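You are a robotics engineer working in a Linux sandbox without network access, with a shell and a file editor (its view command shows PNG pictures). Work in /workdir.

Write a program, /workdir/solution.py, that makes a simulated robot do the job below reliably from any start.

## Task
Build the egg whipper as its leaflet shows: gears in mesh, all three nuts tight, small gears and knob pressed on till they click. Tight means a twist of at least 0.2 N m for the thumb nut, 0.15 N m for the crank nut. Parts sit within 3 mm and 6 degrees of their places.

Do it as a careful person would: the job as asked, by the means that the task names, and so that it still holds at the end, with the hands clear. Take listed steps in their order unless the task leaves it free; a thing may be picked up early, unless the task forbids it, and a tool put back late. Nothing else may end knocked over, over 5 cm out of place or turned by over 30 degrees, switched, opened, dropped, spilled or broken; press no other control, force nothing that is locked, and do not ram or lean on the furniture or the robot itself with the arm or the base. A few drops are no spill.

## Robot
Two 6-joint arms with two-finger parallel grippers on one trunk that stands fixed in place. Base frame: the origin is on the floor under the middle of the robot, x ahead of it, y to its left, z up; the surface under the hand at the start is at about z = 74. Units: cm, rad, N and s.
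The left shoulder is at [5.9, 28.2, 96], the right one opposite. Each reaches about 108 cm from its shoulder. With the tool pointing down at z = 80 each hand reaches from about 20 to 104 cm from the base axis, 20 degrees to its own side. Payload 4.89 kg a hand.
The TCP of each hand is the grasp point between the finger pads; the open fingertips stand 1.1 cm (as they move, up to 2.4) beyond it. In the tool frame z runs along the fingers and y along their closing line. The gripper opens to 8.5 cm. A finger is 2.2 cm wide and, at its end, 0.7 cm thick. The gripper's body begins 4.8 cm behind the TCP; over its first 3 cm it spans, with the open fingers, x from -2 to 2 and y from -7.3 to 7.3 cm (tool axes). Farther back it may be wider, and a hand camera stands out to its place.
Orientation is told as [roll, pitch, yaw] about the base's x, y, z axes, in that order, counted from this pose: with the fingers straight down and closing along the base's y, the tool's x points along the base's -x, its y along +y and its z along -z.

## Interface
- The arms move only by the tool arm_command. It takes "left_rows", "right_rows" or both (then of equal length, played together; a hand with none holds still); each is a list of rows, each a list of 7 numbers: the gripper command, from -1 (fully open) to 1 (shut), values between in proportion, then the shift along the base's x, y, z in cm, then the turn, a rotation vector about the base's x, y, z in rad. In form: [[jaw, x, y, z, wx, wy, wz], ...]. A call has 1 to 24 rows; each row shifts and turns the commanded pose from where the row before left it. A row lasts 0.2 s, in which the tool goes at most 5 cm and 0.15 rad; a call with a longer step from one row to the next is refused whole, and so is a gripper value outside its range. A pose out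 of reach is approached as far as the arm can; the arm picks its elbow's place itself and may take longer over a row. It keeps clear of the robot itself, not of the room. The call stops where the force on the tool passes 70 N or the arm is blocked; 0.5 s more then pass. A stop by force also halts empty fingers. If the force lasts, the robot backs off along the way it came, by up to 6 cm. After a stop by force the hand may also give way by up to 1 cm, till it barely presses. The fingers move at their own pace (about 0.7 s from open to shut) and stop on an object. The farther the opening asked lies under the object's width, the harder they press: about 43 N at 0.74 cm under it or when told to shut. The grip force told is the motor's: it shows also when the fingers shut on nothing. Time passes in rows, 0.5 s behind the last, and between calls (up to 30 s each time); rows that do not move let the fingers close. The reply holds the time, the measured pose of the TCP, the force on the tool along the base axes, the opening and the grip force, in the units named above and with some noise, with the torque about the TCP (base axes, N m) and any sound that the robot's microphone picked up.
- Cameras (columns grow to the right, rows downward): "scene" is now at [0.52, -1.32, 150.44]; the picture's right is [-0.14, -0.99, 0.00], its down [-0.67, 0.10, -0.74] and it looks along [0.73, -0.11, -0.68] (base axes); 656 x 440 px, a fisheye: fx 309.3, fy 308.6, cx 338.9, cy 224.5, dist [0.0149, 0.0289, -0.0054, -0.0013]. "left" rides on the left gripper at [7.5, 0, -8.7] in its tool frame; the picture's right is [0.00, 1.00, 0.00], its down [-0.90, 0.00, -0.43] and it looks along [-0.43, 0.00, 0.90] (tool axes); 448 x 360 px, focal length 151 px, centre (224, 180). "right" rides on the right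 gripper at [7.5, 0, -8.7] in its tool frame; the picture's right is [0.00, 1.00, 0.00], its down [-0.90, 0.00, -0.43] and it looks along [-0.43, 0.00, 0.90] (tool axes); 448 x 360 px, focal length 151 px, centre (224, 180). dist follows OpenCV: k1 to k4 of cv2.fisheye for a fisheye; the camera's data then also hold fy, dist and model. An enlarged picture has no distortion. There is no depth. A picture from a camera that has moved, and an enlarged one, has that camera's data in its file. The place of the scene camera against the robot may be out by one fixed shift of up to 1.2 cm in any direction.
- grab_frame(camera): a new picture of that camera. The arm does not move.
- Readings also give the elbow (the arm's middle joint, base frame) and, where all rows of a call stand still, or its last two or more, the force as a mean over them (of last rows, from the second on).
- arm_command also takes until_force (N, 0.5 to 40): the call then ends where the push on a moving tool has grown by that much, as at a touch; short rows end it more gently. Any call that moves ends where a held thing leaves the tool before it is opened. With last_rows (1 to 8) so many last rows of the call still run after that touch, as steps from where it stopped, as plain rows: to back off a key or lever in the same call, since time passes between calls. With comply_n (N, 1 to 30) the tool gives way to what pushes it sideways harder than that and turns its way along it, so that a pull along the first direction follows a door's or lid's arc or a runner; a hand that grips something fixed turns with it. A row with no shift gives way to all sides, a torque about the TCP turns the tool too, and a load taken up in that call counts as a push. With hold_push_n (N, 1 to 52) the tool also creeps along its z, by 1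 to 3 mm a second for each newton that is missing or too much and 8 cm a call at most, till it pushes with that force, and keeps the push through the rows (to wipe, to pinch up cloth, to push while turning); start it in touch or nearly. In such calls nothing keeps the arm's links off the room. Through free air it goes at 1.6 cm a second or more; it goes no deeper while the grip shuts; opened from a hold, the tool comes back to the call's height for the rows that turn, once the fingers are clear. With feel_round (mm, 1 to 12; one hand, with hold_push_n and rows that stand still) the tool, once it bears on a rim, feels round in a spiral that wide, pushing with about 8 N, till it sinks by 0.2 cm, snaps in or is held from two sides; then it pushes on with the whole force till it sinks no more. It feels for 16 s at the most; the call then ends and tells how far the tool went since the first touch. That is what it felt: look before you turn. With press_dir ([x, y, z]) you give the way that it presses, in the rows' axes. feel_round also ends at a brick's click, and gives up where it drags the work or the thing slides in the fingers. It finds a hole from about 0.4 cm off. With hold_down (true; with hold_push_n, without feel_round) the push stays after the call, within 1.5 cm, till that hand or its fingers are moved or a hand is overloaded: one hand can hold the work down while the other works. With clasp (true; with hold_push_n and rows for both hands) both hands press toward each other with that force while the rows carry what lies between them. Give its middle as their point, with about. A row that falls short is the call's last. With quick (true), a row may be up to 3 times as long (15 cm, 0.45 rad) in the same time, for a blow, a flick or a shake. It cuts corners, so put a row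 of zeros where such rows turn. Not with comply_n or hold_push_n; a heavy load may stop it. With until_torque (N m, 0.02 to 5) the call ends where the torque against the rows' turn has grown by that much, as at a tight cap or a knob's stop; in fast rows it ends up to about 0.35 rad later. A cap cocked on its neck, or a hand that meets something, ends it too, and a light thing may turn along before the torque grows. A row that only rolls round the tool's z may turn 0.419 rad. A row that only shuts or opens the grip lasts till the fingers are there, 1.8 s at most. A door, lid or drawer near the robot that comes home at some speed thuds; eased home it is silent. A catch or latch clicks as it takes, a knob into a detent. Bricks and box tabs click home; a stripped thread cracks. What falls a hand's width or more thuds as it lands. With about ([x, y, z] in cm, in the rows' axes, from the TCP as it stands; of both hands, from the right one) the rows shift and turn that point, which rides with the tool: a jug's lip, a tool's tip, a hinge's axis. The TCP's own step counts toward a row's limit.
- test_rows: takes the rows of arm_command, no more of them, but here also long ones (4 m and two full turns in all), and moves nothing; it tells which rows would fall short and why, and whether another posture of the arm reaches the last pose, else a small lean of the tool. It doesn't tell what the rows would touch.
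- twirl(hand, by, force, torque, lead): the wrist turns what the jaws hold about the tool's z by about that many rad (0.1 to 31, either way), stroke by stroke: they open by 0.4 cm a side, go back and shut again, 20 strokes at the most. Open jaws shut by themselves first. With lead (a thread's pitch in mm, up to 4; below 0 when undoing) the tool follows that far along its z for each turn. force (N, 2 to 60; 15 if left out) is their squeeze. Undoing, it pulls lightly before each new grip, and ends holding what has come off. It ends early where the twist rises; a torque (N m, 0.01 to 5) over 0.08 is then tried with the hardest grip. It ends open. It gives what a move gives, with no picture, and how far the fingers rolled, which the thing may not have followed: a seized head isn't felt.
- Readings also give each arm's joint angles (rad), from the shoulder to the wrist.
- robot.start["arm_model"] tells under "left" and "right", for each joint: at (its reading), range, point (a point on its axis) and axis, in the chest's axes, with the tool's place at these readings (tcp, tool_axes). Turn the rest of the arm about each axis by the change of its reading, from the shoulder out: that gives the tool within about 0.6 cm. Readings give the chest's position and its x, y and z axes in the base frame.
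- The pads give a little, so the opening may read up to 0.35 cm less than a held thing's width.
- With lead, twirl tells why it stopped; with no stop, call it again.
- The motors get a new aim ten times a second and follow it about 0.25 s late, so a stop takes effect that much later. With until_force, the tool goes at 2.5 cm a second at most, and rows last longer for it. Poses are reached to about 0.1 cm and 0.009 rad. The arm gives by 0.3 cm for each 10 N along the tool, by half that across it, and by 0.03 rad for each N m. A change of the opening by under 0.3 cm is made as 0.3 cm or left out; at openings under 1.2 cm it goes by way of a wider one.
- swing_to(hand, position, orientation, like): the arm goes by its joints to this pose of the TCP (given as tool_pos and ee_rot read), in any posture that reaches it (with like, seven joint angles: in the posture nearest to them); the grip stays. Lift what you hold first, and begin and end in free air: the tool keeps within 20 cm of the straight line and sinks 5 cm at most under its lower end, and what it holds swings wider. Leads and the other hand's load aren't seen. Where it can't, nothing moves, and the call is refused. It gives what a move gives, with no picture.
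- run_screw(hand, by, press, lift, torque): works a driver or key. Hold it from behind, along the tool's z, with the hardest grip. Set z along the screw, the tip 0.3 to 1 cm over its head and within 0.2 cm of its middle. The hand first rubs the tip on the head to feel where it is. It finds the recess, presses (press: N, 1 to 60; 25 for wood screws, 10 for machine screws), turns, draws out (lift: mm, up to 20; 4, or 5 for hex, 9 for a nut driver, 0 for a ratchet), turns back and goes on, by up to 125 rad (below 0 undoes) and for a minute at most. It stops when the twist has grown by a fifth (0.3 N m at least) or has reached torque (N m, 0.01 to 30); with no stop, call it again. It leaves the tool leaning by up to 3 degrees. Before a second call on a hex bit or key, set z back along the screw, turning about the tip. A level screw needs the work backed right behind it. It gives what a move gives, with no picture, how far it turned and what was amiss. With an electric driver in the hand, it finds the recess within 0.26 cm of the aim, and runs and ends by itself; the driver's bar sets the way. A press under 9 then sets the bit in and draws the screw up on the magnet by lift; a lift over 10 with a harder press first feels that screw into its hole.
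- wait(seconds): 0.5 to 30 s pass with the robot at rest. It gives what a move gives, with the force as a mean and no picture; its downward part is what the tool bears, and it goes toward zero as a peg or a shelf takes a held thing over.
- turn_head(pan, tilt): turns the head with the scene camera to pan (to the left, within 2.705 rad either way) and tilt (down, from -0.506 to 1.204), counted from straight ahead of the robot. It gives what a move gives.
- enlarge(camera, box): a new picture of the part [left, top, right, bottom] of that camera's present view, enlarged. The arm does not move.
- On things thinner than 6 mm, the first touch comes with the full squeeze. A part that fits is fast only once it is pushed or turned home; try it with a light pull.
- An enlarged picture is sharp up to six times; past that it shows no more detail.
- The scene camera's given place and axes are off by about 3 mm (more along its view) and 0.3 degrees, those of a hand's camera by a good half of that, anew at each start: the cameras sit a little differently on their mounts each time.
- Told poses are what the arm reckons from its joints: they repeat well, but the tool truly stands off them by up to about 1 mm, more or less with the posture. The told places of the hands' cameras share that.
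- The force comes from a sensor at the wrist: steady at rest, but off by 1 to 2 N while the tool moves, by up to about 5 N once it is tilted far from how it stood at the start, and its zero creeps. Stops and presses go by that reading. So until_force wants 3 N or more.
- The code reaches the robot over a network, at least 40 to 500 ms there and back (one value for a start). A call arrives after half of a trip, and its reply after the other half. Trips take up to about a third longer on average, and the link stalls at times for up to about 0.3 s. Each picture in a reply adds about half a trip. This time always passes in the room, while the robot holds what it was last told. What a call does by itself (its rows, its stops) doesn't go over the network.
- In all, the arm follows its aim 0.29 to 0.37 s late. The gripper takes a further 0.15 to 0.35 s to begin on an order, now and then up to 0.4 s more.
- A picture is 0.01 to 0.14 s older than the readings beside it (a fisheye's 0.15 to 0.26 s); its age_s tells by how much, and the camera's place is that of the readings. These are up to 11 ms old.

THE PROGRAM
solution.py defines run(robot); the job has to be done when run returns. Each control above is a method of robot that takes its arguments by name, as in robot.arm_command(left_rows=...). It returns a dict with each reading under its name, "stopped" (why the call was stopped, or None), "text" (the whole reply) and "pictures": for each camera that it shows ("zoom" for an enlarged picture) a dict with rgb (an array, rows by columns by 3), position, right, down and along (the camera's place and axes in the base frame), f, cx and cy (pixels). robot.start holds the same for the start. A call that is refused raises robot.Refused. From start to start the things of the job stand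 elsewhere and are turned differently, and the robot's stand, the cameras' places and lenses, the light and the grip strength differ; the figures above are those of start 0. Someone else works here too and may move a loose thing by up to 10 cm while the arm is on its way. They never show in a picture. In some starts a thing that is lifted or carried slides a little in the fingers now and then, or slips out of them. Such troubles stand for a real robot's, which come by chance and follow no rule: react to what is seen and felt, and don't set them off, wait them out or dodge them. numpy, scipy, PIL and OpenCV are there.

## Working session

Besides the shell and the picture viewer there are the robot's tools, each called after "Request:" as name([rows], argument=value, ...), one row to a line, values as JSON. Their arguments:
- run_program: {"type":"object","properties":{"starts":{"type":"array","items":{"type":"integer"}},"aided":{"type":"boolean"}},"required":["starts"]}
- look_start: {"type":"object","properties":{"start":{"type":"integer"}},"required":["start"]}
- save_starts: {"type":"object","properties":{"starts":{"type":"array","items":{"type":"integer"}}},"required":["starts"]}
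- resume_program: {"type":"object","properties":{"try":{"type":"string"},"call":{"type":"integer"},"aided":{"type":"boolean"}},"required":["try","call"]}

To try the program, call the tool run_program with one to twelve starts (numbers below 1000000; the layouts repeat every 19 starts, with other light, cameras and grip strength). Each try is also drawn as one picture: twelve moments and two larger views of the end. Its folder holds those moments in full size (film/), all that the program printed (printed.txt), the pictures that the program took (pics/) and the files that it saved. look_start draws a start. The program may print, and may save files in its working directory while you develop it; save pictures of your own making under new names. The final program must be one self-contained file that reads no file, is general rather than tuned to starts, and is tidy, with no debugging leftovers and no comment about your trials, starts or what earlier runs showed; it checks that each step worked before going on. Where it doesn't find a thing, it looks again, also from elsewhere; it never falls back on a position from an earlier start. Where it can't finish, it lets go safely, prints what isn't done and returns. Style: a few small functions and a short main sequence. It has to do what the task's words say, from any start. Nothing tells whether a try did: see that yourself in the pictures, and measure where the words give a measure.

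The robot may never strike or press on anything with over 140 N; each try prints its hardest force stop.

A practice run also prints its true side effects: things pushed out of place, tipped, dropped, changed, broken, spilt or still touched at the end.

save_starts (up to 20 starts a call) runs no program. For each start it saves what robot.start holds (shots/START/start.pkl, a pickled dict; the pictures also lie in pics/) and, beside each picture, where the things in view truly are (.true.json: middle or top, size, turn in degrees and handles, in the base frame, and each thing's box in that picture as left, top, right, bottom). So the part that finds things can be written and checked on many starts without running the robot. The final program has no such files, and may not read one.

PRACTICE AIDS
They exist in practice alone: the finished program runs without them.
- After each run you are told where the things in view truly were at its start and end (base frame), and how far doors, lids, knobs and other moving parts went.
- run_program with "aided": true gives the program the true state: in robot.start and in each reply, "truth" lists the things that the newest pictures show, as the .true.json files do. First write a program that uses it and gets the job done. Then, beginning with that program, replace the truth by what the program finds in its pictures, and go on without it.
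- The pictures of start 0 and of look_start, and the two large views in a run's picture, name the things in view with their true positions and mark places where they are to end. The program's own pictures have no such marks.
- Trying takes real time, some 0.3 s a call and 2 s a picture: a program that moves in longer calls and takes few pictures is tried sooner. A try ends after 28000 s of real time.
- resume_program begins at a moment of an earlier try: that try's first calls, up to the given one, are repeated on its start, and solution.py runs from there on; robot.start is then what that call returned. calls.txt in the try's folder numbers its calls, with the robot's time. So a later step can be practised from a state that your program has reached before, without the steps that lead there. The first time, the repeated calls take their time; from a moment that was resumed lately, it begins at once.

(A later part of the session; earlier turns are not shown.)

```bash
cd /workdir; cat src/00_head.py src/40_arm.py src/50_bench.py
```

```text
"""Build the egg whipper as its leaflet shows.

The parts are found in the head camera's picture. A hand camera then measures each part, first
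where it lies and again in the fingers, and measures the place where it is to go. Every seat,
click and twist is checked before the next step. Lengths are in cm, poses are 4 x 4 matrices.
"""
import itertools
import re
from contextlib import suppress
from dataclasses import dataclass, field, replace
from functools import cached_property

import cv2
import numpy as np
from numpy import array, pi
from numpy.linalg import inv, norm
from scipy.optimize import least_squares
from scipy.spatial.transform import Rotation

TABLE = 74.0
UP = array([0.0, 0.0, 1.0])


class Trouble(Exception):
    """A step did not work."""


class NoWay(Trouble):
    """An arm cannot get to where it is wanted."""
# ---------------------------------------------------------------- the arms

DOWN = pose(turn=(0, pi, 0))
CAMERA = array([7.5, 0.0, -8.66])
CAMERA_SEAT = pose(CAMERA, (0, -0.4447, 0)) @ spin(pi / 2)
WIDE_OPEN = 8.5


def fingertip(opening):
    """How far the fingertips stand beyond the TCP."""
    return np.interp(opening, [0, 1.2, 2.5, 4.2, 6.4, 8.5], [2.39, 2.43, 2.40, 2.22, 1.78, 1.08])


def finger_blocks(opening):
    """The palm, and each finger with its links."""
    tip, half = fingertip(opening), opening / 2
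    links = min(4.0, 7.3 - half) / 2
    return [block(1.9, 3.0, -9, -5.0)] + [one for side in (-1, 1) for one in (
        block(1.1, 0.42, tip - 3.7, tip, y=side * (half + 0.42)),
        block(1.6, 1.1, tip - 5.8, tip - 3.4, y=side * (half + 1.4)),
        block(2.0, links, tip - 8.0, tip - 5.6, y=side * (half + links)))]


def balls(blocks):
    """Balls that fill the blocks: rows of x, y, z, radius."""
    rows = []
    for x, y, half_x, half_y, corner, bottom, top in blocks:
        halves = array([half_x, half_y, (top - bottom) / 2])
        radius = min(halves.min(), 4.0) if corner == 0 else min(max(halves.min(), corner / 3), 4.0)
        inner = (halves - radius).clip(0)
        centres = grid(*(np.linspace(-h, h, int(np.ceil(1.3 * h / max(radius, 0.5))) + 1) for h in inner))
        rows.append(np.c_[centres + [x, y, (top + bottom) / 2], np.full(len(centres), radius)])
    return np.vstack(rows)


def gripper_balls(opening):
    return balls(finger_blocks(opening) + [
        block(2.0, 6.0 + 0.16 * opening, -10, -5.6), drum(3.9, -26, -8),
        block(3.0, 1.4, -11.5, -8.0, x=6.3), block(1.6, 2.0, -12, -8.2, x=-4.1)])


class Arm:
    """One arm with its gripper and camera."""

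    def __init__(self, robot, side):
        self.robot, self.side, self.sign = robot, side, 1 if side == "left" else -1
        self.shoulder = array([6.0, 42.0 * self.sign, 96.0])
        self.rest = shift(38, 53 * self.sign, 112) @ DOWN
        self.mount, self.jaw = shift(), -1.0
        self.load, self.hold = None, None    # the thing in the fingers, and its pose in the tool's frame
        self.source = None                   # where that thing was taken from
        self.drift = shift()                 # from the pose in the readings to the steadier one in the pictures
        self.sounds = []
        self.read(robot.start)
        self.aim = self.tool

    def read(self, reply):
        turn = Rotation.from_euler("xyz", reply[self.side + "_ee_rot"]).as_rotvec()
        self.tool = self.drift @ pose(reply[self.side + "_tool_pos"], turn) @ DOWN
        self.opening, self.force = reply[self.side + "_opening"], array(reply[self.side + "_contact_force"])
        self.moment = array(reply[self.side + "_moment"])
        self.sounds.append(reply.get("heard"))
        return reply

    def wrist(self, tools):
        """The wrist's middle, the axis across the arm's plane, and the axis of the fifth joint."""
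        middle = tools[..., :3, 3] - 24.2 * tools[..., :3, 2]
        out = (middle - self.shoulder)[..., :2]
        swing = np.arctan2(out[..., 1], out[..., 0]) + self.sign * np.arcsin(13.6 / norm(out, axis=-1).clip(14))
        across = spin(swing)[..., :3, 1]
        return middle, across, np.cross(tools[..., :3, 2], across)

    def roll(self, tools):
        """The last joint's angle."""
        fifth = self.wrist(tools)[2]
        return np.arctan2((tools[..., :3, 1] * fifth).sum(-1), -(tools[..., :3, 0] * fifth).sum(-1))

    def unrolled(self, tool):
        """The pose, turned about its own z until the last joint stands in the middle of its range."""
        return tool @ spin(-self.roll(tool))

    def reaches(self, tools, slack=0.0):
        """Whether the arm can take the poses; with a slack of 1 the limits are stretched as far as they go."""
        middle, across, fifth = self.wrist(tools)
        stretch = norm(middle - 10 * unit(fifth) + 13.6 * self.sign * across - self.shoulder, axis=-1)
        off_trunk = middle[..., 0] - 22.5 + (self.sign * middle[..., 1]).clip(-28, 18) / 3
        margins = [2 * (80.7 - stretch), stretch - 18.5, off_trunk, 20 * (norm(fifth, axis=-1) - 0.4), 12 * (2.9 - abs(self.roll(tools)))]
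        return np.min(margins, 0) > -slack

    def body(self, tools, opening):
        """Balls that stand for the gripper and the wrist: their centres and their radii."""
        hand = gripper_balls(opening)
        middle, across, fifth = self.wrist(tools)
        joints = [middle - back * unit(fifth) + aside * self.sign * across
                  for back, aside in ((-2, 0), (4, 0), (10, 0), (10, 7), (10, 14))]
        return np.concatenate([moved(tools, hand[:, :3]), np.stack(joints, -2)], -2), np.r_[hand[:, 3], [5.0] * 5]

    def between(self, start, end, step=4.0):
        """Poses that lead to the end pose on a straight line, the last joint keeping within its range."""
        rolls = self.roll(array([start, end]))
        count = int(1 + norm((end - start)[:3, 3]) / step)
        while True:
            share = np.arange(count + 1) / count
            poses = start + share[:, None, None] * (end - start)
            z = poses[:, :3, 2] = unit(poses[:, :3, 2])
            back, roll = -unit(self.wrist(poses)[2]), (rolls[0] + share * (rolls[1] - rolls[0]))[:, None]
            poses[:, :3, 0] = np.cos(roll) * back + np.sin(roll) * np.cross(z, back)
            poses[:, :3, 1] = np.cross(z, poses[:, :3, 0])
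            sharpest = norm(turn_of(poses[1:] @ inv(poses[:-1])), axis=1).max() / 0.14
            if sharpest < 1 or count > 200:
                return poses[1:]
            count = int(count * min(sharpest, 3)) + 1

    def follow(self, poses, **options):
        """Play the poses, one a row. Returns the reply; only a stop that the options ask for is no trouble."""
        for first in range(0, len(poses), 24):
            path = np.r_[[self.aim], poses[first:first + 24]]
            rows = np.c_[np.full(len(path) - 1, self.jaw), np.diff(path[:, :3, 3], axis=0), turn_of(path[1:] @ inv(path[:-1]))]
            reply = self.read(self.robot.arm_command(**{self.side + "_rows": rows.tolist()}, **options))
            self.aim = self.tool if reply["stopped"] or "hold_push_n" in options or "comply_n" in options else path[-1]
            if reply["stopped"]:
                if not options:
                    raise Trouble(f"the {self.side} arm stopped: {reply['stopped']}")
                break
        if "out of reach" in reply["text"] and norm(self.aim - self.tool) > 0.4:
            self.aim = self.tool
            raise NoWay(f"the {self.side} arm falls short")
        return reply

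    def slide(self, way, step=2.0, **options):
        count = int(1 + norm(way) / step)
        return self.follow(pose(np.outer(np.arange(1, count + 1) / count, way)) @ self.aim, **options)

    def move(self, goal, step=4.0, **options):
        return self.follow(self.between(self.aim, goal, step), **options)

    def lift(self, height, step=2.0, **options):
        return self.slide(height * UP, step, **options)

    def open_to(self, opening):
        self.jaw = float(np.clip(1 - 2 * opening / WIDE_OPEN, -1, 1))
        return self.follow([self.aim])

    def twirl(self, angle, **options):
        reply = self.read(self.robot.twirl(hand=self.side, by=float(angle), **options))
        self.aim, self.jaw = self.tool, 1 - 2 * self.opening / WIDE_OPEN
        return reply

    def holds(self):
        """Whether the fingers stand as far apart as their load is wide."""
        width = self.load.kind.grip.width if self.load else np.inf
        return abs(self.opening - width + 0.1) < 0.45 and self.opening > 0.3 * width

    def overreach(self):
        """How much farther down its load the fingertips reach than they are meant to."""
        grip, tips = self.load.kind.grip, grid((-1.1, 1.1), [0], [fingertip(self.opening)])
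        return grip.point[2] - grip.below - moved(inv(self.hold), tips)[:, 2].min()

    def short(self):
        """How far short of its seat the load is when the fingertips meet the host."""
        return max(self.load.kind.grip.short + self.overreach(), 0) if self.load.kind.grip.short else 0

    def look(self, point, radius):
        """An enlarged picture of what lies within the radius of the point."""
        seen = moved(inv(self.tool @ CAMERA_SEAT), point[None])[0]
        middle = (array([224, 180]) + 151.3 * seen[:2] / max(seen[2], 1)).clip(20, [428, 340])
        half = max(30, 160 * radius / max(seen[2], 1)) * array([1.24, 1])
        box = np.r_[middle - half, middle + half].clip(0, [448, 360, 448, 360])
        picture = self.robot.enlarge(camera=self.side, box=[int(edge) for edge in box])["pictures"]["zoom"]
        axes = Rotation.from_matrix(np.c_[picture["right"], picture["down"], picture["along"]])
        tool = pose(picture["position"], axes.as_rotvec()) @ inv(CAMERA_SEAT)
        self.drift = pose((tool - self.tool)[:3, 3]) @ self.drift
        self.aim = self.tool = tool
        return View(picture, tool, self.mount, finger_blocks(self.opening))
# ---------------------------------------------------------------- the bench and the way over it

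TALLEST = 9.5       # of the loose things
TURNING_HAND = [drum(2.9, -1.2, 2.4), drum(4.5, -3.4, -1), drum(7.2, -8, -3.2), drum(9.5, -12, -8),
                drum(6, -18, -12), drum(18, -31, -18)]


@dataclass(eq=False)
class Thing:
    kind: Kind
    pose: np.ndarray
    mounted: bool = False
    handled: bool = False        # whether a hand left it at this pose

    @property
    def middle(self):
        return moved(self.pose, self.kind.middle[None])[0]

    @property
    def outline(self):
        return moved(self.pose, thinned(self.kind.edges, 16)[:, :3])

    def settle(self):
        """Take it that the thing has come to rest on the table, lying about as it was held."""
        rest = min(self.kind.rests, key=lambda rest: abs(rest - self.pose)[2, :3] @ (0.1, 0.1, 1))
        turn = yaw_of(self.pose @ inv(rest)) if abs(rest[2, 2]) > 0.7 else np.arctan2(self.pose[1, 2], self.pose[0, 2])
        middle, self.pose = self.middle, shift(z=TABLE) @ spin(turn) @ rest
        self.pose = shift(*(middle - self.middle)[:2]) @ self.pose


class Bench:
    """The robot, and what is known to stand on the table."""

    def __init__(self, robot):
        self.robot, self.things, self.area = robot, [], None
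        self.arms = [Arm(robot, "left"), Arm(robot, "right")]
        self.head_mount, self.first_view = shift(), None
        self.faults = []         # what is wrong with parts that are on for good
        self.dropped = set()     # the names of parts that have been dropped
        self.tried = []          # the grasps that have been tried in the present step

    def all(self, kind, mounted=False):
        return [thing for thing in self.things if thing.kind.name == kind.name and thing.mounted == mounted]

    def looks(self, kind):
        """What a loose thing of this kind is to be looked for as."""
        return TUMBLED.get(kind.name, kind) if kind.name in self.dropped else kind

    def other(self, arm):
        return self.arms[arm is self.arms[0]]

    def bodies(self, near, reach, skip=None):
        """The solid bodies within reach of the points, but for the thing to skip and what the hands hold."""
        skipped = [skip] + [arm.load for arm in self.arms]
        return [(thing.kind.blocks, thing.pose) for thing in self.things if thing not in skipped
                and norm(near[..., :2] - thing.pose[:2, 3], axis=-1).min() < reach + thing.kind.radius]

    def hiding(self, thing, skip=None):
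        """The bodies that may hide the thing from a hand's camera."""
        held = [(arm.load.kind.blocks, arm.tool @ arm.hold) for arm in self.arms if arm.load not in (None, thing)]
        return self.bodies(thing.pose[:3, 3], thing.kind.radius + 10, skip or thing) + held

    def gaps(self, arm, tools, opening, skip=None, carried=False, floor=0.0):
        """For each pose of the tool, how far each ball of the arm (and its load) keeps from the room."""
        centres, radii = arm.body(tools, opening)
        if carried and arm.load:
            load = balls(arm.load.kind.blocks)
            centres, radii = np.concatenate([centres, moved(tools @ arm.hold, load[:, :3])], -2), np.r_[radii, load[:, 3]]
        gaps = np.minimum(centres[..., 2] - TABLE - floor, 99 if self.area is None else self.area[1, 0] - centres[..., 0])
        other = self.other(arm)
        for blocks, frame in self.bodies(centres, 8, skip) + ([(TURNING_HAND, other.tool)] if other.load else []):
            gaps = np.minimum(gaps, distance(moved(inv(frame), centres), blocks))
        return gaps - radii

    def clearance(self, arm, tools, floor=0.0):
        return self.gaps(arm, tools, arm.opening, carried=True, floor=floor).min(-1)

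    def route(self, arm, goal):
        """The shortest of some plain routes that keeps clear of everything and passes over whatever may lie loose."""
        ends = array([arm.aim, goal])
        inward = unit((arm.shoulder - ends[:, :3, 3]) * [1, 1, 0])
        plans = [ends]
        for height, backs in itertools.product(TABLE + np.arange(13, 44, 3), itertools.product((0, 2.5, 7, 15), repeat=2)):
            plans.append(np.r_[[ends[0]], pose(array(backs)[:, None] * inward + (height - ends[:, 2:3, 3]).clip(0) * UP) @ ends, [goal]])
        plans.sort(key=lambda plan: norm(np.diff(plan[:, :3, 3], axis=0), axis=1).sum())
        for needed, plan in itertools.product(np.minimum((2.0, 0.6, -0.7), self.clearance(arm, ends).min() - 0.15), plans):
            if not arm.reaches(plan[1:-1], 1).all() or self.clearance(arm, plan).min() < needed:
                continue
            legs = [leg for leg in zip(plan, plan[1:]) if norm(leg[1] - leg[0]) > 1e-6] or [ends]
            poses = np.concatenate([arm.between(*leg, step=1.5) for leg in legs])
            away = norm(poses[:, None, :2, 3] - ends[:, :2, 3], axis=2).min(1) > 3.0
            floor = (TALLEST + 0.5 - needed) * away[:, None]
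            if arm.reaches(poses[:-1], 1).all() and self.clearance(arm, poses, floor).min() > needed:
                return np.concatenate([arm.between(*leg) for leg in legs])
        raise NoWay(f"the {arm.side} arm finds no clear way")

    def travel(self, arm, goal):
        if not self.other(arm).load:
            self.park(self.other(arm))
        arm.follow(self.route(arm, goal))

    def park(self, arm):
        if norm(arm.aim - arm.rest) > 1:
            arm.follow(self.route(arm, arm.rest))

    def go_over(self, arm, tool, points, skip=None, line=UP, off=0.0):
        """Go to a clear pose near the tool's from which the camera sees the points, about this far off the line of sight."""
        middle = points.mean(0)
        above = (middle - moved(tool, CAMERA[None])[0]) * [1, 1, 0]
        steps = np.arange(-12, 12.1, 2.0)
        tools = pose(grid(steps, steps, [3, 5.5, 8, 10.5, 14, 19]) + above) @ tool
        eyes = moved(tools, CAMERA[None])[:, 0]
        costs = 1.2 * abs(norm(unit(eyes - middle) - line, axis=1) - off) + 0.02 * norm(eyes - middle, axis=1)
        seen = moved(inv(tools @ CAMERA_SEAT), middle[None])[:, 0]
        good = arm.reaches(tools) & (abs(seen[:, :2]) < 0.9 * seen[:, 2:]).all(1)
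        good[good] = self.clearance(arm, tools[good], TALLEST - 1) > 1.5 if good.any() else []
        if not good.any():
            raise NoWay(f"the {arm.side} camera cannot get a view")
        tools, eyes, costs = tools[good], eyes[good], costs[good]
        bodies = self.bodies(middle, 12, skip) + [(finger_blocks(arm.opening), tools)]
        if arm.load:
            bodies.append((arm.load.kind.blocks, tools @ arm.hold))
        self.travel(arm, tools[(costs - 2 * in_sight(eyes, points, bodies).mean(-1)).argmin()])
```

```bash
cd /workdir; cat src/60_hands.py; cat src/20_parts.py
```

```text
# ---------------------------------------------------------------- picking up and putting down

ANY_TURN = spin(np.arange(24) * pi / 12)
SLIDES = [(0.5, 0.1, 0.7, 0.01, 0.03, 0.03), (0.3, 0.4, 0.4, 0.15, 0.05, 0.01), (0.6, 0.3, 0.8, 0.05, 0.25, 0.1)]


def grasps(kind, frame):
    """The poses of the tool that would grip a thing that lies at this pose, one list for each slant."""
    grip = kind.grip
    point = moved(frame, array([grip.point]))[0]
    in_rack = frame[2, 3] > TABLE + 0.5 and point[2] > TABLE + RACK.height
    below = min(grip.below, point[2] - TABLE - in_rack * RACK.height - 0.15)
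    if frame[2, 2] < -0.7:
        frames = pose(point) @ spin(np.arctan2(frame[1, 0], frame[0, 0]) + array(grip.yaws))
    elif frame[2, 2] < 0.7:
        frames = pose(point) @ spin(np.arctan2(frame[1, 2], frame[0, 2]) + array(ACROSS))
    elif kind.period > pi:
        frames = frame @ pose(grip.point) @ spin(grip.yaws)
    else:
        frames = frame @ spin(grip.yaws) @ pose(grip.point, (grip.lean, 0, 0))
    for pitch, most in itertools.product(grip.pitches, grip.asides):
        sine = np.sin(pitch)
        aside = most * np.clip(3.1 * sine, -1, 1)
        depth = (below - 1.1 * abs(sine) + aside * sine) / np.cos(pitch)
        if depth > 0:
            yield frames @ pose(turn=(0, pitch, 0)) @ DOWN @ shift(aside, 0, depth - fingertip(grip.width))


def awkwardness(bench, arm, tools, opening, skip=None):
    """How tight each pose of the tool is for the arm; infinite where it cannot be taken."""
    able = arm.reaches(tools) & arm.reaches(shift(z=6) @ tools) & (tools[:, 2, 2] < -0.45)
    costs, tools = np.full(len(tools), np.inf), tools[able]
    if able.any():
        gaps = bench.gaps(arm, tools, opening, skip)
        tight = np.where(gaps.min(-1) > -0.1, np.log1p(np.exp(-gaps / 0.8).sum(-1)), np.inf)
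        costs[able] = tight + 0.03 * arm.roll(tools) ** 2 + 2.5 * abs(1 + tools[:, 2, 2]) ** 0.5
    return costs


def plan_grasp(bench, thing, seats, arms, upright=False, as_if=None):
    """The cost, arm and grasp that suit best both where the thing lies (or is taken to) and where it goes."""
    kind, frame, plans = (as_if or thing).kind, (as_if or thing).pose, []
    roofs = [(plate.kind.blocks[:1], plate.pose) for one in (DECK, BRIDGE) for plate in bench.all(one, mounted=True)]
    for arm, tools in itertools.product(arms, grasps(kind, frame)):
        costs = awkwardness(bench, arm, tools, kind.grip.width + 1.3, thing) + 0.04 * abs(tools[:, 1, 3] - arm.shoulder[1])
        costs += 0.1 * norm((tools - arm.aim)[:, :3, :3], axis=(1, 2))
        costs += 2 * ~in_sight(moved(tools, CAMERA[None])[:, 0], moved(frame, array([kind.grip.point])), roofs)[:, 0]
        for tried in bench.tried:
            costs += (norm((tools - tried)[:, :3, 3], axis=1) < 1.5) * (tools[:, :3, 1] @ tried[:3, 1]) ** 4
        for i in np.argsort(costs)[:2]:
            there = shift(z=kind.grip.short) @ seats @ inv(frame) @ tools[i]
            if np.isfinite(costs[i]) and not (upright and there[0, 2, 2] > -0.998):
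                plans.append((costs[i] + awkwardness(bench, arm, there, kind.grip.width + 0.8, thing).min(), arm, tools[i]))
    return min((plan for plan in plans if np.isfinite(plan[0])), key=lambda plan: plan[0], default=None)


def best_seat(bench, arm, seats):
    """Of the seats, the one that the arm can best bring its load to."""
    tools = shift(z=arm.short()) @ seats @ inv(arm.hold)
    costs = awkwardness(bench, arm, tools, arm.opening + 0.8) + 0.2 * norm((tools - arm.aim)[:, :3, :3], axis=(1, 2))
    if not np.isfinite(costs).any():
        raise Trouble(f"the {arm.load.kind.name} cannot be brought there as it is held")
    return seats[costs.argmin()]


def feel_down(arm, depth, beyond=0.0, force=5.0, step=0.3):
    """Go down by the depth and beyond, until something is touched; returns whether the depth was reached.

    A touch that comes early may be a mere jump of the force reading, so it has to come twice.
    """
    goal = arm.aim[2, 3] - depth
    for _ in range(2):
        if not arm.lift(goal - beyond - arm.aim[2, 3], step, until_force=force)["stopped"] or arm.tool[2, 3] < goal + 0.25:
            return True
    return False


def check_hold(arm, spread=(0.02, 0.02, 0.02, 0.005, 0.01, 0.005)):
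    """Measure how the load sits in the fingers; it may have slid, rocked or swung."""
    thing, kind = arm.load, arm.load.kind
    if not arm.holds():
        raise Trouble(f"the {kind.name} is not in the fingers")
    thing.pose = arm.tool @ arm.hold
    view = arm.look(thing.middle, kind.span + 1.0)
    before = arm.tool @ arm.hold
    frame, support = refine([view], kind, before, spread, [], np.maximum(spread, (0.15, 0.1, 0.15, 0, 0, 0)), arm.tool)
    for slide in SLIDES:
        if support < 0.8:
            slid = refine([view], kind, before, slide, [], axes=arm.tool)
            frame, support = slid if slid[1] > support + 0.14 else (frame, support)
    if support < 0.45:
        raise Trouble(f"the {kind.name} has shifted in the fingers")
    thing.pose, arm.hold = frame, inv(arm.tool) @ frame


def pick(bench, arm, thing, tool, views):
    """Take the thing up with the tool at this pose, after one more view of it from just above."""
    kind, grip = thing.kind, thing.kind.grip
    rise = kind.height - grip.point[2] if thing.pose[2, 2] > 0.7 else grip.width / 2
    hold, above = inv(tool) @ thing.pose, min(rise, 2.0) + grip.below + 0.8
    arm.jaw = 1 - 2 * min(grip.width + 1.4, WIDE_OPEN) / WIDE_OPEN
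    bench.tried.append(tool)
    bench.travel(arm, shift(z=above + 1) @ tool)
    near = [arm.look(thing.middle, kind.span + 0.7)]
    frame, support = refine(views + near, kind, thing.pose, resting_spread(kind) / len(views + near), bench.hiding(thing))
    if support < 0.75 and views:
        alone = refine(near, kind, thing.pose, resting_spread(kind), bench.hiding(thing))
        frame, support = alone if alone[1] > support + 0.1 else (frame, support)
    if support < 0.45:
        raise Trouble(f"the {kind.name} has moved")
    thing.pose = frame
    arm.move(shift(z=above) @ frame @ inv(hold))
    if not feel_down(arm, above, step=0.4):
        arm.lift(above)
        raise Trouble(f"the fingers met something beside the {kind.name}")
    arm.open_to(0)
    arm.load, arm.hold, arm.source = thing, inv(arm.tool) @ thing.pose, thing.pose
    check_hold(arm, (0.04, 0.15, 0.06, 0.015, 0.01, 0.03))
    arm.lift(3.0, 0.7)
    if not arm.holds():
        raise Trouble(f"the {kind.name} has slid out of the grip")


def let_go(arm):
    """Open the fingers and draw them off."""
    thing = arm.load
    thing.pose, thing.handled = arm.tool @ arm.hold, True
    arm.open_to(thing.kind.grip.width + 1.0)
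    arm.load = None
    arm.lift(3.0)
    return thing


def set_down(bench, arm, places):
    """Stand or lay the load on the table at one of these poses."""
    check_hold(arm)
    place = best_seat(bench, arm, places)
    bench.travel(arm, shift(z=2.0) @ place @ inv(arm.hold))
    check_hold(arm)
    arm.move(shift(z=1.5) @ place @ inv(arm.hold))
    feel_down(arm, 1.5, 1.5, step=0.2)
    let_go(arm).settle()


def look_over(bench, thing, seats, upright):
    """Inspect the thing with the arm that is likely to take it; returns that arm and its view, or None."""
    plan = plan_grasp(bench, thing, seats, bench.arms, upright) or plan_grasp(bench, thing, thing.pose[None], bench.arms)
    nearest = sorted(bench.arms, key=lambda arm: norm(thing.middle - arm.shoulder))
    plain = [(arm, arm.unrolled(pose(thing.middle, (0, -0.3, 0)) @ DOWN)) for arm in nearest]
    for arm, tool in ([plan[1:]] if plan else []) + plain:
        arm.jaw = 1 - 2 * min(thing.kind.grip.width + 1.4, WIDE_OPEN) / WIDE_OPEN
        with suppress(NoWay):
            view = inspect(bench, arm, thing, tool)
            return view and (arm, view)


def handier_places(bench, thing, seats, upright):
    """Poses on the table to which the thing can be brought, and from which it gets on better.

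    What lies upside down goes on its side next, and what lies on its side is stood up. Where that
    cannot be done from here, the thing is first moved as it lies.
    """
    def passable(goals, kind=thing.kind, frame=thing.pose, upright=False):
        return plan_grasp(bench, thing, goals, bench.arms, upright, Thing(kind, frame))

    turns, stands = ANY_TURN[::2], thing.pose[2, 2] > 0.7
    as_it_lies = turns if stands else turns @ pose(-thing.middle * [1, 1, 0] - TABLE * UP) @ thing.pose
    places = bare_places(bench, max(thing.kind.radius, 0 if stands else thing.kind.height / 2) + 2.0)
    places.sort(key=lambda place: norm(place[:2, 3] - (thing.middle + seats[0, :3, 3])[:2] / 2))
    places = (place for place in places if passable(place @ as_it_lies) and passable(seats, UPRIGHT[thing.kind.name], place, upright))
    places = array(list(itertools.islice(places, 4))).reshape(-1, 1, 4, 4)
    if thing.pose[2, 2] < -0.7:
        side = next(rest for rest in thing.kind.rests if abs(rest[2, 2]) < 0.7)
        turns = (turns[:, None] @ side @ (spin(ACROSS) if thing.kind.period > pi else turns)).reshape(-1, 4, 4)
    if stands or not len(places) or passable((places @ turns).reshape(-1, 4, 4)):
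        return (places @ turns).reshape(-1, 4, 4)
    return array([frame for place in places for frame in place @ as_it_lies if passable(place @ turns, frame=frame)])


def fetch(bench, kind, seats, upright):
    """Get a thing of this kind into a hand that can take it to one of the seats; returns that arm."""
    def plan_for(goals, upright=False):
        return plan_grasp(bench, thing, goals, [viewer], upright) or plan_grasp(bench, thing, goals, bench.arms, upright)

    for _ in range(6):
        thing, (viewer, view) = find(bench, kind, lambda thing: look_over(bench, thing, seats, upright))
        direct = thing.kind is kind and plan_for(seats, upright)
        places = [] if direct else handier_places(bench, thing, seats, upright)
        plan = direct or len(places) and plan_for(places)
        if not plan:
            break
        _, arm, tool = plan
        pick(bench, arm, thing, tool, [view] if arm is viewer else [])
        if direct:
            return arm
        set_down(bench, arm, places)
    raise Trouble(f"the {kind.name} cannot be gripped where it lies")


def put_back(bench, arm):
    """Let go of the load where it was taken from, however it hangs in the fingers, or take note that it has fallen."""
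    if arm.opening > 0.15 and norm(arm.tool @ arm.hold - arm.source) > 1.0:
        bench.travel(arm, shift(z=5) @ arm.source @ inv(arm.hold))
        feel_down(arm, 5)
    kept, thing = arm.holds(), let_go(arm)
    if not kept:
        thing.settle()
        thing.handled = False
        bench.dropped.add(thing.kind.name)


def free_hands(bench):
    """After trouble: put down what is still held, on a bare place if it has been carried off."""
    for arm in sorted(bench.arms, key=lambda arm: bool(arm.load)):
        arm.read(bench.robot.wait(seconds=0.5))
        arm.aim = arm.tool
        if arm.holds() and (arm.tool @ arm.hold)[2, 2] > 0.7 and norm(arm.tool @ arm.hold - arm.source) > 5:
            with suppress(Trouble):
                places = array(bare_places(bench, arm.load.kind.radius + 2.0)).reshape(-1, 1, 4, 4)
                set_down(bench, arm, (places @ ANY_TURN[::3]).reshape(-1, 4, 4))
        if arm.load:
            put_back(bench, arm)
# ---------------------------------------------------------------- the parts

ACROSS = (0, pi)
STEEP = (0, -0.3, 0.3, -0.55, 0.55, -0.68, 0.68, -0.85, 0.85, -1.07, 1.07)


@dataclass
class Grip:
    """How the fingers take a thing, in its own frame."""
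    point: tuple                 # the middle between the pads
    width: float
    below: float                 # how far the fingertips reach below that point
    yaws: tuple = tuple(np.arange(24) * pi / 12)
    pitches: tuple = (0, -0.2, 0.2, -0.35, 0.35, -0.5, 0.5)
    lean: float = 0.0            # the slope of the faces that the pads lie on
    asides: tuple = (0.45,)      # how far off the pads' middle line the point may lie, toward their lower edge
    short: float = 0.0           # how far short of its seat it is when the fingertips meet the host


@dataclass(eq=False)
class Kind:
    """What a sort of thing looks like, in its own frame: z up, the origin in its underside."""
    name: str
    blocks: list                 # its solid body
    edges: list
    spots: dict                  # colour name: points that show this colour
    period: float = 0.0          # the range of turns about z that look different; 0 if round
    rests: list = field(default_factory=lambda: [shift()])
    lean: float = 0.0            # how far it may lean where it lies
    step: float = 0.0            # how finely the table is searched for it; by its size if 0
    grip: Grip = None

    def __post_init__(self):
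        self.edges = np.vstack(self.edges)
        self.spots = {colour: np.vstack(rows)[:, :3] for colour, rows in self.spots.items()}
        self.height = max(b[6] for b in self.blocks)
        self.radius = max(np.hypot(abs(b[0]) + b[2] - b[4], abs(b[1]) + b[3] - b[4]) + b[4] for b in self.blocks)
        self.step = self.step or np.clip(self.radius / 10, 0.3, 2.0)
        self.middle = next(iter(self.spots.values())).mean(0)
        self.span = norm(self.edges[:, :3] - self.middle, axis=1).max()


POSTS = [(-8.2, 0.0), (8.2, 0.0)]
BEATER_HOLES = [(-2.1, -2.0), (2.1, -2.0)]
SHAFT, FUNNEL_HOLE, CRANK_PIN = (-3.55, 3.41), (3.5, 3.0), (5.55, 0.0)

BASE = Kind(
    "base",
    [block(10.5, 7.2, 0, 1.6, corner=3), *(drum(0.8, 1.6, 9.2, *at) for at in POSTS),
     *(drum(0.4, 9.2, 14.4, *at) for at in POSTS)],
    [frame_edges(10.52, 7.22, 1.32, corner=3), ring(6.06, 2.28), ring(5.79, 2.28),
     frame_edges(3, 0.6, 1.38, y=-7.82, counts=(8, 2))[:10],
     *(rows for at in POSTS for rows in (ring(0.3, 14.4, *at, count=20), ring(0.4, 14.3, *at, count=20), ring(0.8, 9.2, *at, count=16),
                                         flank(0.4, 9.6, 0.4, 12.8, *at), flank(0.8, 3, 0.8, 9, *at)))],
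    {"red": [frame_edges(9.7, 6.5, 1.6, corner=3, counts=(3, 1))[::2], ring(3, 1.6, count=4)],
     "orange": [line((-3, -8.0, 1.38), (3, -8.0, 1.38), 4)]}, 2 * pi)
BOWL = Kind(
    "bowl", [drum(5.5, 0, 0.2), *(drum(0.7, 0, 7.5, *at) for at in ring(5.7, 0, count=20)[:, :2])],
    [ring(6.31, 7.66, count=60), ring(6.17, 7.66, count=60), ring(5.43, 0.35, count=30)],
    {"glass": [ring(3.5, 0.3, count=8), ring(6.18, 7.55, count=12)]},
    grip=Grip((0, 6.0, 6.6), 0.3, 1.0, pitches=(0,), lean=-0.09))
DECK = Kind(
    "deck",
    [block(9.7, 6.6, 0, 0.5, corner=3), block(3, 0.27, 0.5, 2.5, y=-6.13), drum(0.45, 0.5, 2.1, *SHAFT)],
    [frame_edges(9.7, 6.6, 0.5, corner=3), ring(0.85, 0.5, *FUNNEL_HOLE, count=20),
     frame_edges(3, 0.27, 2.5, y=-6.13, counts=(6, 1)), *(ring(0.455, 0.5, *at, count=16) for at in POSTS),
     *(ring(1.54, 0.5, *at, count=24) for at in BEATER_HOLES)],
    {"white": [frame_edges(8.9, 5.2, 0.5, corner=2, counts=(3, 2))[::2], ring(0.8, 0.5, y=2, count=2)],
     "orange": [line((-3, -6.13, 2.3), (3, -6.13, 2.3), 3)]}, 2 * pi,
    [shift(z=0.7)], lean=0.1, grip=Grip((0, -6.13, 1.7), 0.54, 0.9, ACROSS, (0,)))
BRIDGE = Kind(
    "bridge", [block(9.7, 2.87, 0, 0.8, y=1.865, corner=1.2)],
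    [frame_edges(9.7, 2.87, 0.8, y=1.865, corner=1.2, counts=(16, 5)), ring(0.925, 0.8, *SHAFT, count=24),
     ring(0.85, 0.8, *FUNNEL_HOLE, count=24), *(ring(0.5, 0.8, *at, count=20) for at in POSTS)],
    {"slate": [frame_edges(9.0, 2.2, 0.8, y=1.865, counts=(5, 1))]}, 2 * pi, [shift(z=1.0)], lean=0.05,
    grip=Grip((0, 1.865, 0.5), 5.74, 1.0, ACROSS, (0,)))
BEATER = Kind(
    "beater", [drum(1.2, 0, 5.9), drum(1.48, 5.9, 6.5), drum(1.78, 6.5, 7.3), drum(0.39, 7.3, 8.5)],
    [ring(1.78, 7.3, count=48), ring(1.78, 6.5, side=1), ring(0.29, 8.55, count=12), flank(0.39, 7.4, 0.39, 8.3, count=3)],
    {"ivory": [ring(1.2, 7.3, count=8)]}, rests=[shift(), shift(z=0.8)],
    grip=Grip((0, 0, 7.0), 3.56, 1.3, short=0.75))
SMALL_GEAR = Kind(
    "small gear", [drum(2.3, 0, 0.5), drum(1.62, 0, 1.0), drum(0.87, 1.0, 1.6)],
    [ring(0.87, 1.6), ring(0.42, 1.6, count=24), teeth(12, 1.75, 2.38, 0.6)],
    {"blue": [ring(1.3, 1.0, count=8)]}, pi / 6, grip=Grip((0, 0, 1.4), 1.74, 0.3, pitches=(0, -0.2, 0.2, -0.3, 0.3)))
LARGE_GEAR = Kind(
    "large gear", [drum(3.7, 0, 0.8), drum(3.03, 0, 1.6), drum(1.1, 1.6, 2.2), drum(0.8, 2.2, 7.0),
                   drum(0.5, 7.0, 7.9), drum(0.3, 7.9, 9.07)],
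    [ring(3.02, 1.7, count=40), ring(0.7, 7.04, count=20), flank(0.8, 2.5, 0.8, 6.8, count=8),
     ring(0.2, 9.08, count=24), ring(0.3, 8.98, side=-1, lid=0.2, count=24), flank(0.3, 8.1, 0.3, 8.9, count=3),
     teeth(20, 3.15, 3.78, 1.0, lid=1)],
    {"orange": [ring(2.2, 1.6, count=10)]}, pi / 10, grip=Grip((0, 0, 5.8), 1.6, 1.2))
SQUARE_END = np.vstack([frame_edges(0.45, 0.45, z, side=side, counts=(6, 6)) for z, side in ((7.04, 1), (7.8, 0))])
SLEEVE = Kind(
    "sleeve", [drum(0.88, 0, 2.7)],
    [ring(0.88, 2.7), ring(0.45, 2.7, count=24), flank(0.9, 0.2, 0.9, 2.5), ring(0.88, 0, side=1, count=20)],
    {"grey": [ring(0.66, 2.7, count=4), line((0, 0, 0.2), (0, 0, 1.6), 3)]}, grip=Grip((0, 0, 2.1), 1.8, 0.8))
THUMB_NUT = Kind(
    "thumb nut", [drum(1.37, 0.45, 1.5), drum(0.9, 0, 0.45)],
    [ring(1.36, 1.5), ring(0.42, 1.5, count=24), ring(1.37, 0.48, side=1, count=24)],
    {"brass": [ring(0.9, 1.5, count=6)], "dark": [ring(0.1, 1.4, count=2)]}, grip=Grip((0, 0, 1.0), 2.76, 0.6))
CRANK = Kind(
    "crank", [block(3.72, 0.98, 0, 1.0, x=2.72), drum(0.4, 1.0, 2.45, *CRANK_PIN)],
    [frame_edges(3.72, 0.98, 1.0, x=2.72, counts=(12, 5)), frame_edges(0.49, 0.49, 1.0, counts=(5, 5)),
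     ring(0.27, 2.45, *CRANK_PIN, count=16), flank(0.4, 1.1, 0.4, 2.3, *CRANK_PIN, count=3)],
    {"silver": [line((0.8, 0, 1), (5, 0, 1), 5)]}, 2 * pi, grip=Grip((2.4, 0, 0.7), 1.96, 0.5, ACROSS))
CRANK_NUT = Kind(
    "crank nut", [drum(1.21, 0.44, 1.16), drum(0.8, 0, 1.56)],
    [ring(1.21, 1.16, side=-1), ring(1.22, 0.44, side=1), flank(1.22, 0.5, 1.22, 1.1, count=2), ring(0.8, 1.56, count=16)],
    {"black": [ring(0.7, 1.2, count=6)]}, grip=Grip((0, 0, 0.85), 2.44, 0.6))
KNOB = Kind(
    "knob", [drum(1.14, 0, 3.0), drum(0.7, 3.0, 3.25)],
    [flank(1.15, 0.1, 1.15, 1.45), flank(1.16, 1.6, 1.3, 2.36, count=4), flank(1.3, 2.4, 1.15, 2.98, count=4),
     flank(1.1, 3.03, 0.62, 3.28, count=3), ring(1.15, 0, side=1, count=28), ring(1.15, 0, lid=-1, count=20),
     ring(1.15, 1.55, side=1, count=16), ring(1.3, 2.38, side=-1, lid=0.2, count=24), ring(1.14, 3.0, side=1, count=16),
     ring(1.14, 3.0, lid=1, count=12), ring(0.42, 0, lid=-1, count=12)],
    {"brown": [line((0, 0, 0.2), (0, 0, 3.2), 5)]}, rests=[pose((-1.7, 0, 1.15), (0, pi / 2 - 0.06, 0)), shift()], step=0.4,
    grip=Grip((0, 0, 2.3), 2.6, 1.9, pitches=STEEP))
FUNNEL = Kind(
    "funnel", [drum(0.7, 0, 4.4), drum(1.6, 4.9, 5.5), drum(2.68, 5.6, 6.68)],
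    [ring(2.7, 6.68, count=48), ring(2.43, 6.68, count=48), ring(2.66, 5.6, side=1), flank(0.7, 0.1, 0.7, 3.0)],
    {"green": [ring(1.7, 6.3, count=8)]}, rests=[shift(), shift(z=2.8)], grip=Grip((0, 0, 6.2), 5.4, 1.1))
STRAINER = Kind(
    "strainer", [drum(2.69, 0.9, 1.83), drum(2.2, 0, 0.9)],
    [ring(2.71, 1.83, count=48), ring(2.43, 1.83, count=48), ring(2.68, 0.89, side=1)],
    {"yellow": [ring(2.57, 1.8, count=8), ring(0.6, 1.0, count=3)]}, grip=Grip((0, 0, 1.5), 5.4, 1.25, short=0.65))

LEAFLET = Kind(
    "leaflet", [block(7.9 - 0.6 * step, 21, 0, 2.2 * step + 1.3, x=7.7 + 0.6 * step) for step in range(12)],
    [line((0, -21, 0.2), (0, 21, 0.2), 16), line((14.5, -21, 26.5), (14.5, 21, 26.5), 16),
     *(line((0, y, 0.2), (14.5, y, 26.5), 12) for y in (-21, 21))],
    {"paper": [*(line((1, y, 2), (14, y, 25.6), 4) for y in (-19.5, 0, 19.5)), line((0.5, -20, 1), (0.5, 20, 1), 6)],
     "wood": [line((-1.2, -20, 0), (-1.2, 20, 0), 8)]}, pi / 3)
RACK = Kind(
    "rack", [block(10.15, 2.5, 6.3, 7.3), *(block(0.6, 2.2, 0, 6.3, x) for x in (-9.15, 9.15)),
             *(block(0.8, 4.1, 0, 0.9, x) for x in (-9.15, 9.15))],
    [frame_edges(10.15, 2.5, 7.3, counts=(10, 4)), ring(1.68, 7.3, -5.85, count=12), ring(1.68, 7.3, count=12),
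     ring(1.02, 7.3, 6.3, count=10), *(frame_edges(0.8, 4.1, 0.6, x, counts=(1, 3)) for x in (-9.15, 9.15))],
    {"wood": [frame_edges(9.5, 2.1, 7.3, counts=(3, 1))],
     "brown": [line((x, -2, 0.5), (x, -2, 4), 3) for x in (-9.15, 9.15)]
     + [line((x, 2, 0.5), (x, 2, 4), 3) for x in (-9.15, 9.15)]}, pi / 3, [spin(-pi / 2), spin(pi / 2)], step=0.7)
EGGS = list(itertools.product((-5.9, 0, 5.9), (-2.93, 2.93)))
EGG_TRAY = Kind(
    "egg tray", [block(9.6, 6.4, 0, 2.6), block(8.2, 5.2, 2.6, 7.0, corner=2.2)],
    [rows for at in EGGS for rows in (flank(1.8, 3.4, 2.2, 4.4, *at, count=2), flank(2.2, 4.4, 1.8, 5.8, *at, count=2),
                                      ring(2.0, 5.3, *at, side=-1, count=10))],
    {"paper": [ring(1.2, 5.0, *at, count=3) for at in EGGS]}, pi)

WOOD = (0.32, -0.44)             # the hue of the table in a warm light
TINT_NOISE = array([0.15, 0.06, 0.06], "f4")
# Lowest and highest brightness, red over green and blue over green: logarithms, taken against the table.
COLOURS = {
    "red": [(-0.7, 0.2, 0.1), (0.1, 0.8, 0.3)], "orange": [(-0.6, 0.12, -0.55), (0.15, 0.5, 0.03)],
    "yellow": [(-0.9, -0.2, -1.1), (0.4, 0.15, -0.25)], "green": [(-1.2, -0.75, -0.35), (-0.3, -0.42, -0.05)],
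    "blue": [(-0.9, -0.7, 0.48), (0.0, -0.33, 0.8)], "brown": [(-0.9, 0.04, -0.3), (-0.15, 0.22, -0.04)],
    "white": [(0.2, -0.25, 0.18), (0.7, -0.14, 0.3)], "silver": [(-0.2, -0.25, 0.2), (0.7, -0.13, 0.34)],
    "grey": [(-0.7, -0.25, 0.19), (0.2, -0.12, 0.32)], "slate": [(-0.85, -0.24, 0.2), (-0.3, -0.13, 0.33)],
    "black": [(-1.7, -0.24, 0.2), (-0.5, -0.13, 0.33)], "glass": [(-0.1, -0.22, 0.1), (0.5, -0.08, 0.28)],
    "ivory": [(-0.3, -0.25, 0.16), (0.7, -0.12, 0.3)],
    "rust": [(-0.8, 0.25, -0.9), (0.15, 0.55, -0.1)], "bare": [(-0.15, -0.04, -0.05), (0.2, 0.04, 0.06)],
    "brass": [(-0.9, -0.22, -1.1), (0.6, 0.15, 0.15)], "dark": [(-3.0, -0.4, -1.2), (-0.6, 0.5, 0.4)],
    "paper": [(-0.6, -0.22, 0.15), (0.5, -0.08, 0.3)], "wood": [(-0.8, -0.05, -0.1), (0.3, 0.1, 0.08)]}

PLATES = [BRIDGE, DECK, BASE]


def resting(edges, point, turn):
    """The pose in which a body with these edges lies on the table, turned so and with the point over the origin."""
    frame = turn @ pose(-array(point))
    return shift(z=-moved(frame, edges[:, :3])[:, 2].min()) @ frame


def tumbled(kind, edges, radius, z, *tilts, spots=None, blocks=None):
    """A round kind as it looks from all sides, also resting at these tilts, and gripped where it has this radius."""
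    return replace(kind, edges=edges, blocks=blocks or kind.blocks,
                   spots=spots or {next(iter(kind.spots)): ring(0.6 * radius, z, count=8)},
                   rests=kind.rests + [resting(np.vstack(edges), (0, 0, z), pose(turn=(0, tilt, 0))) for tilt in tilts],
                   grip=Grip((0, 0, z), 2 * radius, 1.3, tuple(np.arange(12) * pi / 6), STEEP, asides=(0.45, -0.45)))


def tumbled_crank():
    """The crank as it looks from all sides; it is turned over by its ends."""
    edges = np.r_[CRANK.edges, placed(shift(z=-1), CRANK.edges[CRANK.edges[:, 2] == 1])]
    turns = [*pose(turn=(0, pi / 2, 0)) @ spin([pi / 2, -pi / 2]), pose(turn=(0, pi + 0.226, 0))]
    return replace(CRANK, edges=edges, spots={"silver": line((0.8, 0, 0.5), (5, 0, 0.5), 5)},
                   rests=CRANK.rests + [resting(edges, (2.72, 0, 0.5), turn) for turn in turns],
                   grip=Grip((2.72, 0, 0.5), 7.44, 1.3, (pi / 2, -pi / 2), STEEP, asides=(0.45, -0.45)))


WHISK = [(0.45, 0.05), (1.05, 0.65), (1.27, 1.75), (0.95, 2.9), (0.24, 3.9), (0.22, 5.2)]
# What a part is looked for as, once it has been dropped.
TUMBLED = {kind.name: kind for kind in (
    replace(DECK, lean=0.2), replace(BRIDGE, lean=0.2), tumbled_crank(),
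    tumbled(BEATER, [lathed((1.25, 5.3), (1.48, 5.85), (1.48, 6.5), (1.78, 6.5), (1.78, 7.3), (0.39, 7.3), (0.39, 8.4)),
                     *(flank(*low, *high, count=8) for low, high in itertools.pairwise(WHISK))], 1.78, 6.9, 1.483,
            spots={"ivory": np.r_[ring(1.1, 6.9, count=4), ring(0.9, 5.8, count=4), line((0, 0, 4), (0, 0, 8.2), 4)],
                   "wood": grid([0], (-1.1, 1.1), (4.0, 4.6))},
            blocks=[drum(0.2, 0, 5.3), drum(0.9, 0.7, 2.8), drum(1.25, 5.3, 5.9), *BEATER.blocks[1:]]),
    tumbled(SMALL_GEAR, [lathed((0.45, 0), (1.62, 0), (1.62, 1.0), (0.87, 1.0), (0.87, 1.6), (0.42, 1.6)),
                         teeth(12, 1.75, 2.38, 0.25)], 2.36, 0.25, 1.25, pi),
    tumbled(LARGE_GEAR, [LARGE_GEAR.edges, lathed((0.52, 0), (1.7, 0), (1.7, 0.8))], 0.8, 4.8, 2.0,
            spots={"rust": ring(2.2, 1.2, count=10)}, blocks=[drum(1.7, 0, 0.8), drum(3.6, 0.8, 1.0), drum(3.03, 0.8, 1.6), *LARGE_GEAR.blocks[2:]]),
    tumbled(SLEEVE, [lathed((0.45, 0), (0.88, 0), (0.88, 2.7), (0.45, 2.7))], 0.9, 1.35, pi / 2),
    tumbled(THUMB_NUT, [lathed((0.5, 0), (0.78, 0), (0.78, 0.45), (1.35, 0.45), (1.36, 1.5), (0.42, 1.5))], 1.38, 0.9, pi / 2, pi),
    tumbled(CRANK_NUT, [lathed((0.38, 0), (0.7, 0), (0.7, 0.44), (1.21, 0.44), (1.21, 1.16), (0.8, 1.56))], 1.22, 0.8, pi / 2, pi),
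    tumbled(FUNNEL, [lathed((0.45, 0.1), (0.7, 0.5), (0.72, 4.25), (2.68, 5.55), (2.7, 6.68), (2.43, 6.68))], 2.7, 6.15, pi / 2, 1.2, pi),
    tumbled(STRAINER, [lathed((1.5, 0), (2.38, 0.89), (2.68, 0.89), (2.71, 1.83), (2.43, 1.83))], 2.7, 1.3, pi / 2, pi))}

SEARCH_ORDER = [RACK, BEATER, BEATER, BASE, DECK, BRIDGE, LARGE_GEAR, SMALL_GEAR, SMALL_GEAR, FUNNEL, BOWL, LEAFLET, EGG_TRAY,
                STRAINER, CRANK, THUMB_NUT, THUMB_NUT, SLEEVE, SLEEVE, CRANK_NUT, KNOB]
UPRIGHT = {kind.name: kind for kind in SEARCH_ORDER}
LEAST_SCORE = {LARGE_GEAR: 0.2, BEATER: 0.65, CRANK: 0.5, THUMB_NUT: 0.6, SLEEVE: 0.5, CRANK_NUT: 0.55, RACK: 0.2}
```

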